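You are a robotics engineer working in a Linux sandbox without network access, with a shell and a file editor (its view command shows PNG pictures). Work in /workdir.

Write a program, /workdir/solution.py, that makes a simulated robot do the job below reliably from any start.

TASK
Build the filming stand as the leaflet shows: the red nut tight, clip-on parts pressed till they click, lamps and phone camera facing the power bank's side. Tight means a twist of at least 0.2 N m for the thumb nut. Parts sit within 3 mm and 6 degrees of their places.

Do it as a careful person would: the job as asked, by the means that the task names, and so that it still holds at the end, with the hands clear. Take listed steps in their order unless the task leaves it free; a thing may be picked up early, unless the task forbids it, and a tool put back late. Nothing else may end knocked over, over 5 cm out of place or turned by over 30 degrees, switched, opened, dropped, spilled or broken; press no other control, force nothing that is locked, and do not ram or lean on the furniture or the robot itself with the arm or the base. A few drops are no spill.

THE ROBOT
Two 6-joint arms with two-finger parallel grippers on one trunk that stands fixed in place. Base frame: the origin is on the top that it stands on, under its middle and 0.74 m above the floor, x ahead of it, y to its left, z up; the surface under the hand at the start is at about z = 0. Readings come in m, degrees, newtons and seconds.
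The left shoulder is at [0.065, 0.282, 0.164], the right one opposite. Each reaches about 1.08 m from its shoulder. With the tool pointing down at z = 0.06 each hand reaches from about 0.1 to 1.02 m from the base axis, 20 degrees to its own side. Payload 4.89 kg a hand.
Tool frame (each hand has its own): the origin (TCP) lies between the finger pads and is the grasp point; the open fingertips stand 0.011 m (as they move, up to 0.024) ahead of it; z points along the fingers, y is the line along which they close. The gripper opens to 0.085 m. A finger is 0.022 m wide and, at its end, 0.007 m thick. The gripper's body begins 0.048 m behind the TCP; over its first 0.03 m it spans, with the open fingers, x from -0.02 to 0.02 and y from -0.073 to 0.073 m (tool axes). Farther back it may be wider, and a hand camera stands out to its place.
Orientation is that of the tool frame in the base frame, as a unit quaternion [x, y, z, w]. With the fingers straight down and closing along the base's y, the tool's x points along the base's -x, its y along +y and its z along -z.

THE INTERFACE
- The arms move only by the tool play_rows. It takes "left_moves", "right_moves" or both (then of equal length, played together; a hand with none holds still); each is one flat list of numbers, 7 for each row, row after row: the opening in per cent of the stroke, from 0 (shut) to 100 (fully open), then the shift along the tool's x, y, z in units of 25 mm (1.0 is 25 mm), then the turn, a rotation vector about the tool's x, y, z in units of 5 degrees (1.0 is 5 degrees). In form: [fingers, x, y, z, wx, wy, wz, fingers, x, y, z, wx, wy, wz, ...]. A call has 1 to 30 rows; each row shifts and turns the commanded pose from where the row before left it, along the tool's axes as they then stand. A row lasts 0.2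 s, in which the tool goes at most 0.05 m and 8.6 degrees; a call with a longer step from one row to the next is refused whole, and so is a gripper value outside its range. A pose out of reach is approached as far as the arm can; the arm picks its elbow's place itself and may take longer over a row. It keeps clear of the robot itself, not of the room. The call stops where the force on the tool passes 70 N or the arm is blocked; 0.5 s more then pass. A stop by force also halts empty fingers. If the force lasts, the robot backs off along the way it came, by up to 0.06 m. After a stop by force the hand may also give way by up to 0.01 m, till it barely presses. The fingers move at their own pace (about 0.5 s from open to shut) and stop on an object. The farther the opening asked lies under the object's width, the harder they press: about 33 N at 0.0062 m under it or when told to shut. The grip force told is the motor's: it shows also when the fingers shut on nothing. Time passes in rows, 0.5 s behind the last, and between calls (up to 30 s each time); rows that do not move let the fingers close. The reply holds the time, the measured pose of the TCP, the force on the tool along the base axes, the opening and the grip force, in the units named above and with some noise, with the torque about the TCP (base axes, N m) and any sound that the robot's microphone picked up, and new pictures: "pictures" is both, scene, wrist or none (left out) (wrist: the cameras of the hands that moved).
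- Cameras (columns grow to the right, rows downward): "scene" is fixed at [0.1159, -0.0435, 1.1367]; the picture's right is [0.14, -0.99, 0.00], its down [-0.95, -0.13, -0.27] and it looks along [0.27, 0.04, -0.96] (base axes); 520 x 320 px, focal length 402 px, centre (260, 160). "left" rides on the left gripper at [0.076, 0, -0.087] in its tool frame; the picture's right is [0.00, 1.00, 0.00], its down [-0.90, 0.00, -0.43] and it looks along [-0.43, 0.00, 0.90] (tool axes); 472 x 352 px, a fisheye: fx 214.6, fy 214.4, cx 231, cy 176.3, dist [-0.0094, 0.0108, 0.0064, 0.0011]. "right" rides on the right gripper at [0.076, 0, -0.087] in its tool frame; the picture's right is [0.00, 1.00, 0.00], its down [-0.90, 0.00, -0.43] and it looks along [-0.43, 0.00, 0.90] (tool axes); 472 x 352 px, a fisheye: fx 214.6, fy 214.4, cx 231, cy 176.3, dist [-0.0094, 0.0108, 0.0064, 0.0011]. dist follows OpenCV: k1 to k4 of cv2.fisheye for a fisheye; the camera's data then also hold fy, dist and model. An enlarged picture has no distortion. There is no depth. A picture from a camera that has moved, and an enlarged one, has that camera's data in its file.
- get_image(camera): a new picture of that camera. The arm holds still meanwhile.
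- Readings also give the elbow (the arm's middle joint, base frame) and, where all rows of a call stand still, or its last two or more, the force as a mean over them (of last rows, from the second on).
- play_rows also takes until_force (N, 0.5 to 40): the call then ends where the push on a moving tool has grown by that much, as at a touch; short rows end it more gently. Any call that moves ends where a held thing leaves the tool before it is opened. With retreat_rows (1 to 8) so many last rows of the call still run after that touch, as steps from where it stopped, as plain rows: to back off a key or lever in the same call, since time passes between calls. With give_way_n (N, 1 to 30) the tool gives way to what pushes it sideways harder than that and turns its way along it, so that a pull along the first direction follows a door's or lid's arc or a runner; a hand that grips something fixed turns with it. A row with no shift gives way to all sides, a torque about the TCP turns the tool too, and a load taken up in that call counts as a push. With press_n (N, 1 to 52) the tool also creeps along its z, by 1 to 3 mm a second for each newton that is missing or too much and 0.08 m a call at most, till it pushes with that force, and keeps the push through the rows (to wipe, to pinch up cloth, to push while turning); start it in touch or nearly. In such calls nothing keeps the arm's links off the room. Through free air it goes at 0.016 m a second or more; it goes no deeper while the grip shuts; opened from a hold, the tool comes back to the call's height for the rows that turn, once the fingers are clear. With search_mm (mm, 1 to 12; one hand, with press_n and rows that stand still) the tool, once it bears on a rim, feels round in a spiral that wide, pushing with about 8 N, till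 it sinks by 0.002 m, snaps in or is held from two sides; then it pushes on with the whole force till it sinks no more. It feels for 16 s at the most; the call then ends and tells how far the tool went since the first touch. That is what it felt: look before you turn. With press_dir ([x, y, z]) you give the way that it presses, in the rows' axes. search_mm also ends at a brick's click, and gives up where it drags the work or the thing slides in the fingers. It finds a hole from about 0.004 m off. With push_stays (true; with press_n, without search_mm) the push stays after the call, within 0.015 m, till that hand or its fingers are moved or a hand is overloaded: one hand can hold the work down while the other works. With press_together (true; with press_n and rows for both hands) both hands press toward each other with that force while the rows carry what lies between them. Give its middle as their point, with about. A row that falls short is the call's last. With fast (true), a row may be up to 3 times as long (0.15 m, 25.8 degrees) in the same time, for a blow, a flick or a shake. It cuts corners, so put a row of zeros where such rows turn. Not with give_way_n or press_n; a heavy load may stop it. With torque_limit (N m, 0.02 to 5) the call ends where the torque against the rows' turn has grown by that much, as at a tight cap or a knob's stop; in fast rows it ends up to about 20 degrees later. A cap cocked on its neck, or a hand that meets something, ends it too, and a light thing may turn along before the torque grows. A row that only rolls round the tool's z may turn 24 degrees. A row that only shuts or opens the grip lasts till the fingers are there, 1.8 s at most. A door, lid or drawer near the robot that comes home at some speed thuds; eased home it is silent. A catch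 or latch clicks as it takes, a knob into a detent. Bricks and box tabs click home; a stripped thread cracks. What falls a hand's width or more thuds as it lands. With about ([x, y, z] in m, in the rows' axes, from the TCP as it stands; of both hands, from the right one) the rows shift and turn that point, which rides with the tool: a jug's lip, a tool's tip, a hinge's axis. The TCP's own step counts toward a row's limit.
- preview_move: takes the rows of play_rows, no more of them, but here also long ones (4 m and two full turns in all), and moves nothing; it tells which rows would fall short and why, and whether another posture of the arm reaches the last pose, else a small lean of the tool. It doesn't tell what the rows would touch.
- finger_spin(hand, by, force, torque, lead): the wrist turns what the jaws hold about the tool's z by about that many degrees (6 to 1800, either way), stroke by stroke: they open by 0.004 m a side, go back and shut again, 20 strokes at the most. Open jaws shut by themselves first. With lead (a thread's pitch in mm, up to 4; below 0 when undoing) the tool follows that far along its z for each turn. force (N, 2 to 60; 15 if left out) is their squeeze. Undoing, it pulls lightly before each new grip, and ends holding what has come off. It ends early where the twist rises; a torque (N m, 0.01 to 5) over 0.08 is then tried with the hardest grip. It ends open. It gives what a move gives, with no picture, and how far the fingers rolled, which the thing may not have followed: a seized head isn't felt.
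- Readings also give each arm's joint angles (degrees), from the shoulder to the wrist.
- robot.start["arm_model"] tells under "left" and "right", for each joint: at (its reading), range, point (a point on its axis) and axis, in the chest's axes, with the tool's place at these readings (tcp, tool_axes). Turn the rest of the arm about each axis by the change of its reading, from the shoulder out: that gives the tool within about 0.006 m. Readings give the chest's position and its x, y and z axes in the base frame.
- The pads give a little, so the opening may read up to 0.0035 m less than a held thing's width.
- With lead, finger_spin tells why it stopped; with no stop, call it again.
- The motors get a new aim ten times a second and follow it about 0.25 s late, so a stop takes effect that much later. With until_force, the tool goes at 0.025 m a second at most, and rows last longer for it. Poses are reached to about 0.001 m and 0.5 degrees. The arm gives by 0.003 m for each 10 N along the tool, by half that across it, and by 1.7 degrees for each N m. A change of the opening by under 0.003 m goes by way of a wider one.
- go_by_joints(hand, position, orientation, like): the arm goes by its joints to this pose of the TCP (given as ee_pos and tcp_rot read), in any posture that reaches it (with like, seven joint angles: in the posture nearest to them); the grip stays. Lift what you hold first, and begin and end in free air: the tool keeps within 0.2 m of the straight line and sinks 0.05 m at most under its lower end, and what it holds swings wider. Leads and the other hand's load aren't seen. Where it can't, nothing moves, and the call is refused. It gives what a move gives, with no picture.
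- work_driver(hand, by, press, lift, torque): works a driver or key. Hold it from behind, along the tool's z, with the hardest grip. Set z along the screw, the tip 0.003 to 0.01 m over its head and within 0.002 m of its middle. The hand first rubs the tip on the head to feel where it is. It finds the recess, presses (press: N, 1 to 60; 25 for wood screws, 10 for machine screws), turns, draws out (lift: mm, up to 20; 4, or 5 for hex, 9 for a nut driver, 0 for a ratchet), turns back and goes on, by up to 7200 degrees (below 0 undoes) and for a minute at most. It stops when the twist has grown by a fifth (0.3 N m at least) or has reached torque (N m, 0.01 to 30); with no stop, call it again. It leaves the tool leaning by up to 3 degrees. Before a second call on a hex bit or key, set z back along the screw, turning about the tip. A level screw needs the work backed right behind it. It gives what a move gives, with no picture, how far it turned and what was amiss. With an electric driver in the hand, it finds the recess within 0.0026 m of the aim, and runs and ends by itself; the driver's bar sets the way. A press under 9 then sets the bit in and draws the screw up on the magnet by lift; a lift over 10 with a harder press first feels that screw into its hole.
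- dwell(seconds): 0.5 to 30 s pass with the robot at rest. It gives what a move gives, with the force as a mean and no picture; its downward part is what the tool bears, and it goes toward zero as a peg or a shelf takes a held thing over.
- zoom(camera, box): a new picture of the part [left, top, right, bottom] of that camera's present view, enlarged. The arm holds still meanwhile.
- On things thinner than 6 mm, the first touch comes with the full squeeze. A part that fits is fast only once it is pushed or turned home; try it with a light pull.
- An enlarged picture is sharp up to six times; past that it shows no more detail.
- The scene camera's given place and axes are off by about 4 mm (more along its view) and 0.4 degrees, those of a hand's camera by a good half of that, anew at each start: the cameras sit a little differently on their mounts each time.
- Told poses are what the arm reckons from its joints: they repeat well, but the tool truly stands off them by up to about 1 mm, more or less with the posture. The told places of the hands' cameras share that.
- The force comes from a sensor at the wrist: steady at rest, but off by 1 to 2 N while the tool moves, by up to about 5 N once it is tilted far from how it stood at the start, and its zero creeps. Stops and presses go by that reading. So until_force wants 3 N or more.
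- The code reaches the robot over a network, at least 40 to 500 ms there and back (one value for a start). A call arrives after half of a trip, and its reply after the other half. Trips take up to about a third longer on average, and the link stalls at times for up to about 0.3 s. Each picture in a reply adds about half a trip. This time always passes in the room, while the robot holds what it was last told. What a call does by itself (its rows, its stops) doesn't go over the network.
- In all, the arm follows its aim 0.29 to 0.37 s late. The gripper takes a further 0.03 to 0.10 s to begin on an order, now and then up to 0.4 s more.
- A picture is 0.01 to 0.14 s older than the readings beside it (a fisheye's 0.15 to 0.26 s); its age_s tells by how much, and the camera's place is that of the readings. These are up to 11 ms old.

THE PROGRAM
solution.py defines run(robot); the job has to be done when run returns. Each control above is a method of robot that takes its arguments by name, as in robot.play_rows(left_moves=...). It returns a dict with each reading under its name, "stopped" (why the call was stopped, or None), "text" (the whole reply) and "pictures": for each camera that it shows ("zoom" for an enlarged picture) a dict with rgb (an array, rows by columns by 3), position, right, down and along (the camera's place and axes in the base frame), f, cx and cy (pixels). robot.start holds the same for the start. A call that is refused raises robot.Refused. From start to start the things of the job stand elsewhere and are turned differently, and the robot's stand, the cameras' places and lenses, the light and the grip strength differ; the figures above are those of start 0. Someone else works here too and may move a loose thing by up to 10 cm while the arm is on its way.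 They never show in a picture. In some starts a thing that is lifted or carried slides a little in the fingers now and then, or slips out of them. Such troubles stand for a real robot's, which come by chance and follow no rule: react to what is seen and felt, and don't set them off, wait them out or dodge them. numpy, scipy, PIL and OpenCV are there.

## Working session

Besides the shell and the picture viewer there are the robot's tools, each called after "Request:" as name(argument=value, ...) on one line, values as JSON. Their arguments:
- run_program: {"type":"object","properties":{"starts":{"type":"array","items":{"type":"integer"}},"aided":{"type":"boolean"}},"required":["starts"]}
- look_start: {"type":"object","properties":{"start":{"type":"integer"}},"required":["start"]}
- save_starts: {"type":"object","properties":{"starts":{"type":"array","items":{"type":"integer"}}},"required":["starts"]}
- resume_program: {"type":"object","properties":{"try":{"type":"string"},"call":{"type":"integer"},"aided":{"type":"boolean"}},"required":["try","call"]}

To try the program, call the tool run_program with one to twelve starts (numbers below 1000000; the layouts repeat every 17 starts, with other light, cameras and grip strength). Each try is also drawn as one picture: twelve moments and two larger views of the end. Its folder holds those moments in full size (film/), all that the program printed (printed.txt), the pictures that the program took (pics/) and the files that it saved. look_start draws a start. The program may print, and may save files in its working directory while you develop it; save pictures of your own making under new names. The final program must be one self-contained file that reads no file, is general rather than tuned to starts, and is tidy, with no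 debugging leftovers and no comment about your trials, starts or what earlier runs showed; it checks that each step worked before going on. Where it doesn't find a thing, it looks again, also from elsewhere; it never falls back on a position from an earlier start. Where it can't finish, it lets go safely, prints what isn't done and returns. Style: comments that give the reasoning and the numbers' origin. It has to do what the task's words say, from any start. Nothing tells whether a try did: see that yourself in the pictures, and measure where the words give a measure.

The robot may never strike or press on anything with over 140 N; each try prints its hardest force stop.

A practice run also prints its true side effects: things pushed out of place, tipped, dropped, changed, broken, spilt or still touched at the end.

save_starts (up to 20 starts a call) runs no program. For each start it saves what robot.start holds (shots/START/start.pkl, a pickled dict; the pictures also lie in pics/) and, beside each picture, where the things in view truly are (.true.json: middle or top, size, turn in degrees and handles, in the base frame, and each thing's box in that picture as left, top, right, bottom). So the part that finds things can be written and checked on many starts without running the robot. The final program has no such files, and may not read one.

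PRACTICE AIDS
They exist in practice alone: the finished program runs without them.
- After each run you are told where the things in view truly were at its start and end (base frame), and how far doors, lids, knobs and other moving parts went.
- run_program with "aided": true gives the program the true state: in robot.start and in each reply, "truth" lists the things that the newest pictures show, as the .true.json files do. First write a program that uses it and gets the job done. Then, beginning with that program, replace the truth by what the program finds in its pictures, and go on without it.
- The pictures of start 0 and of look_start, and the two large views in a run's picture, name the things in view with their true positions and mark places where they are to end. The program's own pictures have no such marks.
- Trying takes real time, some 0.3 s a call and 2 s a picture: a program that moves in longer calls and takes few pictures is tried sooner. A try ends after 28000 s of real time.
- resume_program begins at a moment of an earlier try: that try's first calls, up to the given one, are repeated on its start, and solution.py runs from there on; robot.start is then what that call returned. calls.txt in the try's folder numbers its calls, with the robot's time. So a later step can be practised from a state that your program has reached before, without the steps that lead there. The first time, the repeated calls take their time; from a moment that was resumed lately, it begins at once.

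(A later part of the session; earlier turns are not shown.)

```bash
cd /workdir; sed -n 123,146p runs/022_start5/log.txt | cut -c1-220; grep -n "snap, pop\|pop, snap" runs/02*/log.txt | cut -c1-200; grep -n -B3 -A9 "snap, pop" runs/022_start2/log.txt runs/022_start8/log.txt runs/022_start11/log.txt runs/022_start12/log.txt | cut -c1-230 | head -40
```

```text
== right lamp call 370 1160s clicks 4
  look38 right lamp: [1.0, 0.5, -0.3] [0.0, 0.0, -0.2] score 0.90 sup 0.89 seen 0.96 f1186
  picked right lamp right tilt 0 w54.0 F[0.5, -0.4, -1.7]
  look39 right lamp held: [-0.1, -0.3, -0.0] [0.0, 0.0, 0.0] score 0.78 sup 0.78 seen 0.89 f736
  look40 right lamp held: [-0.7, -0.3, -0.2] [0.0, -0.5, -0.1] score 0.81 sup 0.80 seen 0.89 f736
  look41 bar: [0.1, 0.3, 0.6] [-0.1, 0.2, -0.5] score 0.81 sup 0.76 seen 0.34 f1164
   #395 t839 r {'until_force': 3.5} p[347.6, -93.0, 192.2] F[0.1, -0.3, -2.3] M[-0.12, -0.08, -0.03] w54.0 stopped in row 17: touch ['snap, pop']
   #396 t841 r {'until_force': 6} p[347.4, -93.5, 191.7] F[0.1, -0.4, 0.1] M[-0.06, -0.06, -0.04] w54.0 stopped in row 5: touch 
   #397 t843 r {'until_force': 9} p[348.1, -93.7, 191.5] F[0.8, -1.0, 0.2] M[-0.04, 0.0, -0.02] w54.0 stopped in row 6: touch 
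   #398 t845 r {'until_force': 13} p[347.8, -93.7, 191.4] F[0.2, -0.6, 0.1] M[-0.08, -0.13, -0.04] w54.0 stopped in row 6: touch 
   new keys {'the right tool went since the first touch': '[0.0009, -0.0095, -0.0067]'}
   #399 t863 r {'press_n': 8, 'search_mm': 4, 'press_dir': [-0.01, -0.01, 1.0]} p[348.7, -102.9, 185.0] F[1.4, 1.9, 1.0] M[-0.26, -0.16, -0.01] w54.0 stopped in row 2: it sank and bears again, or is held from two sides 
       ['the right tool went since the first touch: [0.0009, -0.0095, -0.0067]', 'stopped in row 2 (right hand): it sank and bears again, or is held from two sides; the commanded pose is now the measured one']
   #402 t870 r  p[348.7, -103.6, 225.5] F[0.2, -0.4, -1.4] M[0.08, 0.03, -0.02] w54.0  ['pop']
  inserted: off [0.8, -10.9, 33.3] [3.7, 0.1, 0.9]
!! Trying again: the right lamp stopped -7 mm short of its seat.
  look42 right lamp held: [0.0, -0.1, -0.0] [-0.0, 0.0, 0.0] score 0.58 sup 0.48 seen 0.89 f729
  look43 right lamp held: [-0.8, -0.1, -2.1] [0.2, -1.5, 0.0] score 0.85 sup 0.84 seen 0.90 f729
  look44 bar: [-0.0, -2.8, 0.4] [1.2, -0.4, 0.7] score 0.80 sup 0.75 seen 0.38 f1177
   #421 t900 r {'until_force': 3.5} p[345.5, -92.1, 192.9] F[0.6, 0.1, -0.5] M[-0.05, 0.03, -0.01] w54.0 stopped in row 16: touch 
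   #422 t903 r {'until_force': 6} p[345.9, -92.4, 191.0] F[1.2, -1.1, -1.6] M[-0.12, -0.12, -0.11] w54.0 stopped in row 5: touch ['snap']
  inserted: off [0.0, -0.5, -0.3] [-0.4, -0.4, -0.3]
  look45 right lamp: [2.4, 0.4, -2.1] [0.1, 0.4, -0.5] score 0.86 sup 0.84 seen 0.87 f1172
   truth [([0.342, -0.094, 0.167], -99.0, 'tilt', 0, [0.133, 0.2]), ([0.382, 0.147, 0.167], -99.0, 'tilt', 0, [0.134, 0.201])] noted [0.3417, -0.0915, 0.1679]
runs/022_start12/log.txt:114:   #331 t588 l {'press_n': 8, 'search_mm': 4, 'press_dir': [-0.51, 0.0, 0.86]} p[234.4, 59.4, 174.3] F[-5.0, 0.2, 11.7] M[0.12, 0.54, -0.36] w20.0  ['snap, pop']
runs/022_start12/log.txt:115:       ['the left tool went since the first touch: [0.0035, 0.0027, -0.0021]', 'heard: snap, pop']
runs/022_start5/log.txt:129:   #395 t839 r {'until_force': 3.5} p[347.6, -93.0, 192.2] F[0.1, -0.3, -2.3] M[-0.12, -0.08, -0.03] w54.0 stopped in row 17: touch ['snap, pop']
runs/022_start8/log.txt:142:   #399 t813 r {'until_force': 6} p[387.2, -6.3, 216.6] F[0.8, -0.8, 0.7] M[0.0, -0.15, -0.04] w31.6 stopped in row 19: touch ['snap, pop']
runs/022_start8/log.txt-139-  look42 windshield held: [0.5, -0.5, -3.4] [-0.0, -6.4, 0.0] score 0.66 sup 0.58 seen 0.81 f1087
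runs/022_start8/log.txt-140-  look43 microphone: [-0.4, -1.5, -0.0] [0.0, 0.0, 0.0] score 0.61 sup 0.63 seen 0.63 f1378
runs/022_start8/log.txt-141-   #398 t808 r {'until_force': 3.5} p[387.7, -5.5, 230.6] F[0.8, -0.3, -0.5] M[-0.03, -0.08, -0.01] w31.6 stopped in row 16: touch 
runs/022_start8/log.txt:142:   #399 t813 r {'until_force': 6} p[387.2, -6.3, 216.6] F[0.8, -0.8, 0.7] M[0.0, -0.15, -0.04] w31.6 stopped in row 19: touch ['snap, pop']
runs/022_start8/log.txt-143-   #400 t815 r {'until_force': 9} p[387.2, -6.7, 216.4] F[0.5, -0.4, 1.2] M[-0.04, -0.2, -0.02] w31.6 stopped in row 6: touch 
runs/022_start8/log.txt-144-   #401 t818 r {'until_force': 13} p[387.4, -6.8, 216.3] F[0.3, -0.4, 1.2] M[-0.01, -0.22, -0.02] w31.6 stopped in row 8: touch 
runs/022_start8/log.txt-145-   new keys {'the right tool went since the first touch': '[-0.0021, 0.0031, -0.0006]'}
runs/022_start8/log.txt-146-   #402 t835 r {'press_n': 8, 'search_mm': 4, 'press_dir': [-0.02, -0.02, 1.0]} p[385.3, -3.2, 215.6] F[2.1, -6.2, 8.7] M[-0.54, -0.29, -0.05] w31.6  
runs/022_start8/log.txt-147-       ['the right tool went since the first touch: [-0.0021, 0.0031, -0.0006]']
runs/022_start8/log.txt-148-   #403 t837 r {'until_force': 6} p[385.4, -2.4, 215.9] F[1.5, -3.2, 1.5] M[-0.29, -0.21, -0.03] w31.6 stopped in row 4: touch 
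runs/022_start8/log.txt-149-   #404 t839 r {'until_force': 13} p[385.8, -2.4, 215.8] F[1.9, -3.2, 1.5] M[-0.37, -0.35, -0.04] w31.6 stopped in row 8: touch 
runs/022_start8/log.txt-150-   #405 t843 r  p[384.9, -1.7, 265.2] F[0.2, -0.1, 0.3] M[-0.01, 0.04, -0.02] w31.6  ['pop']
runs/022_start8/log.txt-151-  inserted: off [-2.8, 4.4, 54.8] [-0.3, 0.4, 1.4]
--
runs/022_start12/log.txt-111-   #329 t568 l {'until_force': 9} p[231.3, 56.7, 183.5] F[-0.7, -1.5, 2.9] M[0.2, -0.06, -0.13] w20.0 stopped in row 4: touch 
runs/022_start12/log.txt-112-   #330 t570 l {'until_force': 13} p[231.0, 56.7, 182.8] F[-0.9, -0.6, -0.1] M[0.14, -0.03, -0.08] w20.0 stopped in row 7: touch 
runs/022_start12/log.txt-113-   new keys {'the left tool went since the first touch': '[0.0035, 0.0027, -0.0021]'}
runs/022_start12/log.txt:114:   #331 t588 l {'press_n': 8, 'search_mm': 4, 'press_dir': [-0.51, 0.0, 0.86]} p[234.4, 59.4, 174.3] F[-5.0, 0.2, 11.7] M[0.12, 0.54, -0.36] w20.0  ['snap, pop']
runs/022_start12/log.txt:115:       ['the left tool went since the first touch: [0.0035, 0.0027, -0.0021]', 'heard: snap, pop']
runs/022_start12/log.txt-116-   #332 t590 l {'until_force': 6} p[233.9, 59.1, 174.5] F[-1.5, -1.7, 2.0] M[0.01, 0.0, -0.15] w20.0 stopped in row 4: touch 
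runs/022_start12/log.txt-117-   #333 t592 l {'until_force': 13} p[234.2, 59.5, 174.4] F[-1.6, -2.1, 2.1] M[0.02, 0.1, -0.19] w20.0 stopped in row 6: touch 
runs/022_start12/log.txt-118-  inserted: off [3.7, 2.4, 35.0] [0.2, 0.3, 0.8]
runs/022_start12/log.txt-119-!! Trying again: the cradle stopped -1 mm short of its seat.
runs/022_start12/log.txt-120-  look29 cradle held: [0.1, -0.1, 0.0] [0.0, 0.0, -0.0] score 0.74 sup 0.69 seen 0.71 f699
runs/022_start12/log.txt-121-  look30 cradle held: [0.3, -0.1, 0.1] [-0.1, 0.5, 0.2] score 0.76 sup 0.71 seen 0.71 f699
runs/022_start12/log.txt-122-  look31 bar: [-4.4, 0.4, -0.1] [0.3, 0.0, 0.0] score 0.11 sup 0.11 seen 0.41 f1127
runs/022_start12/log.txt-123-  look32 cradle held: [0.0, 0.0, -0.0] [-0.0, 0.0, 0.0] score 0.76 sup 0.72 seen 0.71 f699
runs/022_start12/log.txt-124-  look33 cradle held: [0.4, 0.0, -0.1] [-0.1, 0.8, 0.2] score 0.81 sup 0.72 seen 0.71 f699
```

```bash
cd /workdir; for s in 2 11 8; do echo "-- $s"; awk '/== windshield/{f=1} f' runs/022_start$s/log.txt | grep -v "look\|went since" | head -14 | cut -c1-170; done; grep -A12 "== left lamp\|== right lamp" runs/022_start{2,8,11}/log.txt | grep "#\|inserted" | cut -c10-190
```

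```text
-- 2
== windshield call 415 1250s clicks 4
  picked windshield left tilt 0 w31.6 F[-0.1, -0.4, -0.5]
   #448 t816 l {'until_force': 3.5} p[309.9, 21.6, 239.0] F[0.5, 0.2, 1.1] M[0.04, 0.07, 0.0] w31.6 stopped in row 12: touch 
   #449 t818 l {'until_force': 6} p[310.0, 22.3, 238.4] F[0.2, 0.4, 2.2] M[0.02, 0.01, 0.01] w31.6 stopped in row 5: touch 
   #450 t819 l {'until_force': 9} p[310.0, 22.0, 238.1] F[0.3, 0.4, 2.0] M[0.09, 0.04, 0.0] w31.6 stopped in row 6: touch 
   #451 t826 l {'until_force': 13} p[309.3, 22.2, 217.8] F[1.1, 0.1, 1.5] M[0.12, -0.04, 0.01] w31.6 stopped in row 28: touch ['snap']
   #452 t843 l {'press_n': 8, 'search_mm': 4, 'press_dir': [-0.03, 0.04, 1.0]} p[312.1, 22.3, 217.2] F[-0.9, 5.3, 10.8] M[0.32, 0.01, 0.01] w31.6  
   #453 t845 l {'until_force': 6} p[312.2, 21.6, 217.3] F[-1.1, 1.7, 1.8] M[0.11, 0.04, 0.0] w31.6 stopped in row 5: touch 
   #454 t847 l {'until_force': 13} p[312.2, 21.6, 217.4] F[-0.1, 0.6, 1.3] M[0.03, 0.04, 0.02] w31.6 stopped in row 8: touch 
   #455 t850 l  p[312.2, 21.1, 268.9] F[0.2, -0.6, 0.3] M[0.07, 0.03, -0.01] w31.6  ['pop']
  inserted: off [1.7, -0.5, 54.3] [-0.1, 0.1, 0.2]
!! Trying again: the windshield stopped 3 mm short of its seat.
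   #471 t869 l {'until_force': 3.5} p[309.0, 22.4, 240.4] F[0.9, -0.3, 1.7] M[0.04, 0.13, 0.0] w31.6 stopped in row 11: touch 
   #472 t871 l {'until_force': 6} p[309.2, 22.7, 240.2] F[0.1, 0.2, 2.0] M[0.01, 0.05, 0.01] w31.6 stopped in row 5: touch 
-- 11
== windshield call 405 1078s clicks 5
  picked windshield right tilt 0 w31.5 F[-0.2, 0.2, 0.0]
   #435 t729 r {'until_force': 3.5} p[353.2, 13.0, 216.8] F[0.2, -0.3, -0.1] M[0.02, -0.01, 0.01] w31.5 stopped in row 30: touch ['snap']
   #436 t730 r {'until_force': 6} p[353.3, 13.0, 216.7] F[0.0, 0.7, -0.6] M[-0.13, 0.02, 0.01] w31.5 stopped in row 5: touch 
   #437 t732 r {'until_force': 9} p[353.2, 13.1, 216.8] F[0.6, -0.6, 0.6] M[0.0, 0.04, -0.01] w31.5 stopped in row 6: touch 
   #438 t734 r {'until_force': 13} p[353.3, 13.1, 216.7] F[0.5, -0.4, 0.1] M[-0.04, 0.07, 0.01] w31.5 stopped in row 8: touch 
   #439 t751 r {'press_n': 8, 'search_mm': 4, 'press_dir': [0.0, -0.01, 1.0]} p[351.7, 15.5, 216.6] F[4.3, -1.3, 7.0] M[-0.16, -0.14, -0.04] w31.5  ['pop']
   #440 t753 r {'until_force': 6} p[351.6, 15.5, 216.7] F[1.9, -0.5, 0.9] M[0.01, -0.11, -0.05] w31.5 stopped in row 4: touch 
   #441 t755 r {'until_force': 13} p[351.0, 15.5, 216.9] F[2.4, -1.1, 1.5] M[0.03, -0.07, -0.03] w31.5 stopped in row 8: touch 
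   #442 t758 r  p[351.2, 15.3, 265.0] F[-0.6, 0.5, -0.4] M[-0.03, -0.13, -0.01] w31.5  ['pop']
  inserted: off [-1.5, 2.2, 54.3] [0.2, -0.1, 2.0]
!! Trying again: the windshield stopped 6 mm short of its seat.
   #458 t776 r {'until_force': 3.5} p[353.4, 8.8, 236.5] F[0.5, -0.4, -1.0] M[0.04, 0.01, 0.01] w31.5 stopped in row 11: touch 
   #459 t782 r {'until_force': 6} p[353.4, 8.9, 216.2] F[1.0, -0.3, 0.9] M[0.19, 0.12, 0.0] w31.5 stopped in row 25: touch ['snap']
-- 8
== windshield call 369 1115s clicks 5
  picked windshield right tilt 0 w31.6 F[-0.1, -0.4, 0.5]
   #398 t808 r {'until_force': 3.5} p[387.7, -5.5, 230.6] F[0.8, -0.3, -0.5] M[-0.03, -0.08, -0.01] w31.6 stopped in row 16: touch 
   #399 t813 r {'until_force': 6} p[387.2, -6.3, 216.6] F[0.8, -0.8, 0.7] M[0.0, -0.15, -0.04] w31.6 stopped in row 19: touch ['snap, pop']
   #400 t815 r {'until_force': 9} p[387.2, -6.7, 216.4] F[0.5, -0.4, 1.2] M[-0.04, -0.2, -0.02] w31.6 stopped in row 6: touch 
   #401 t818 r {'until_force': 13} p[387.4, -6.8, 216.3] F[0.3, -0.4, 1.2] M[-0.01, -0.22, -0.02] w31.6 stopped in row 8: touch 
   #402 t835 r {'press_n': 8, 'search_mm': 4, 'press_dir': [-0.02, -0.02, 1.0]} p[385.3, -3.2, 215.6] F[2.1, -6.2, 8.7] M[-0.54, -0.29, -0.05] w31.6  
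   #403 t837 r {'until_force': 6} p[385.4, -2.4, 215.9] F[1.5, -3.2, 1.5] M[-0.29, -0.21, -0.03] w31.6 stopped in row 4: touch 
   #404 t839 r {'until_force': 13} p[385.8, -2.4, 215.8] F[1.9, -3.2, 1.5] M[-0.37, -0.35, -0.04] w31.6 stopped in row 8: touch 
   #405 t843 r  p[384.9, -1.7, 265.2] F[0.2, -0.1, 0.3] M[-0.01, 0.04, -0.02] w31.6  ['pop']
  inserted: off [-2.8, 4.4, 54.8] [-0.3, 0.4, 1.4]
!! Trying again: the windshield stopped 5 mm short of its seat.
   #417 t860 r {'until_force': 3.5} p[386.4, -5.1, 228.8] F[-0.1, 0.2, 0.5] M[-0.03, -0.03, 0.0] w31.6 stopped in row 12: touch 
   #418 t862 r {'until_force': 6} p[386.7, -5.5, 227.9] F[0.0, 0.1, 0.8] M[0.0, -0.03, 0.0] w31.3 stopped in row 5: touch 
start2/log.txt-   #353 t647 r {'until_force': 3.5} p[336.1, -153.4, 197.1] F[0.0, 0.5, -1.1] M[-0.02, -0.3, -0.01] w54.0 stopped in row 14: touch ['snap']
start2/log.txt-   #354 t649 r {'until_force': 6} p[336.2, -153.4, 197.0] F[-0.3, 0.7, -0.2] M[-0.06, -0.24, 0.01] w54.0 stopped in row 5: touch 
start2/log.txt-   #355 t651 r {'until_force': 9} p[336.3, -153.4, 197.0] F[-0.7, 0.7, 0.2] M[-0.03, -0.27, 0.03] w54.0 stopped in row 6: touch 
start2/log.txt-   #356 t653 r {'until_force': 13} p[336.3, -153.4, 197.0] F[-0.6, 1.0, 0.3] M[-0.04, -0.36, 0.05] w54.0 stopped in row 8: touch 
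start2/log.txt-   #357 t670 r {'press_n': 8, 'search_mm': 4, 'press_dir': [-0.01, -0.0, 1.0]} p[339.7, -164.8, 188.7] F[1.5, 11.5, 4.0] M[0.76, -0.12, -1.04] w54.0  ['pop']
start2/log.txt-   #411 t756 r {'until_force': 3.5} p[313.3, 84.6, 194.9] F[-0.8, 2.8, -0.1] M[0.17, -0.15, 0.01] w54.0 stopped in row 18: touch ['snap']
start2/log.txt-  inserted: off [-0.7, 1.5, -1.5] [0.5, -0.6, -0.2]
start8/log.txt-   #335 t693 r {'until_force': 3.5} p[352.6, 173.4, 192.9] F[-1.0, -1.0, -1.1] M[-0.01, -0.21, -0.02] w53.9 stopped in row 18: touch ['snap']
start8/log.txt-  inserted: off [-0.2, 0.0, -0.6] [0.0, -0.6, -0.0]
start8/log.txt-   #364 t747 r {'until_force': 3.5} p[383.3, -69.2, 193.0] F[-0.2, -0.9, 1.5] M[0.0, -0.04, 0.0] w53.9 stopped in row 17: touch ['pop']
start8/log.txt-   #365 t749 r {'until_force': 6} p[383.4, -68.7, 192.4] F[-1.2, -1.2, 1.7] M[0.02, -0.31, 0.01] w53.9 stopped in row 5: touch ['snap, snap']
start8/log.txt-  inserted: off [-0.4, 0.2, -0.8] [-0.0, -0.3, 0.1]
start11/log.txt-   #369 t627 l {'until_force': 3.5} p[172.2, 1.2, 193.9] F[0.4, 0.1, -0.4] M[0.0, 0.07, -0.02] w53.9 stopped in row 16: touch 
start11/log.txt-   #370 t628 l {'until_force': 6} p[171.9, 1.3, 192.7] F[0.1, -1.1, 0.0] M[0.08, -0.08, -0.04] w53.9 stopped in row 5: touch ['snap']
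start11/log.txt-  inserted: off [-0.3, -0.7, -0.4] [-0.0, 0.0, 0.1]
start11/log.txt-   #401 t676 r {'until_force': 3.5} p[415.1, -0.5, 192.7] F[-0.7, 1.4, -0.1] M[-0.19, -0.12, -0.02] w53.9 stopped in row 17: touch ['snap']
start11/log.txt-  inserted: off [0.0, 0.4, 0.0] [-0.1, -0.0, -0.2]
```

```bash
cd /workdir; grep -rhoi "[a-z_ ']*mean[a-z_ ,'0-9:\.\[-]*" runs/0{0,1}*/printed.txt | sort | uniq -c | sort -rn | head -8; grep -n "mean" dev/x_mech.py dev/explib.py | head; sed -n 1,12p runs/022_start5/calls.txt | cut -c1-200; cat runs/022_start5/printed.txt | tail -12 | cut -c1-300
```

```text
      1 right_mean force: [0.19, 0.05, 0.29
      1 left_mean force: [2.19, -1.84, 3.38
      1  'left_mean force', 'left_torque', 'left_opening', 'left_grip_force', 'left_joint angles', 'left_elbow', 'right_ee_pos', 'right_tcp_rot', 'right_wrist_force', 'right_mean force', 'right_torque', 'right_opening', 'right_grip_force', 'right_joint angles', 'right_elbow', 'chest position', 'chest axes', 'truth', 'pictures'
1 2.5 s play_rows
2 3.8 s play_rows
3 6.9 s play_rows
4 8.2 s play_rows
5 8.6 s zoom
6 9.3 s zoom
7 10.1 s zoom
8 10.7 s zoom
9 11.5 s zoom
10 12.2 s zoom
11 13.0 s zoom
12 13.7 s zoom
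Trying again: the right lamp stopped -7 mm short of its seat.
Trying again: the windshield stopped 4 mm short of its seat.
Trying again: the windshield stopped 3 mm short of its seat.
Trying again: the windshield stopped 8 mm short of its seat.
Trying again: the windshield stopped 9 mm short of its seat.
Trying again: the windshield stopped 8 mm short of its seat.
Trying again: the windshield stopped 8 mm short of its seat.
Trying again: the windshield stopped 7 mm short of its seat.
Trying again: the windshield stopped 6 mm short of its seat.
GAVE UP 8 tries at the windshield failed
```

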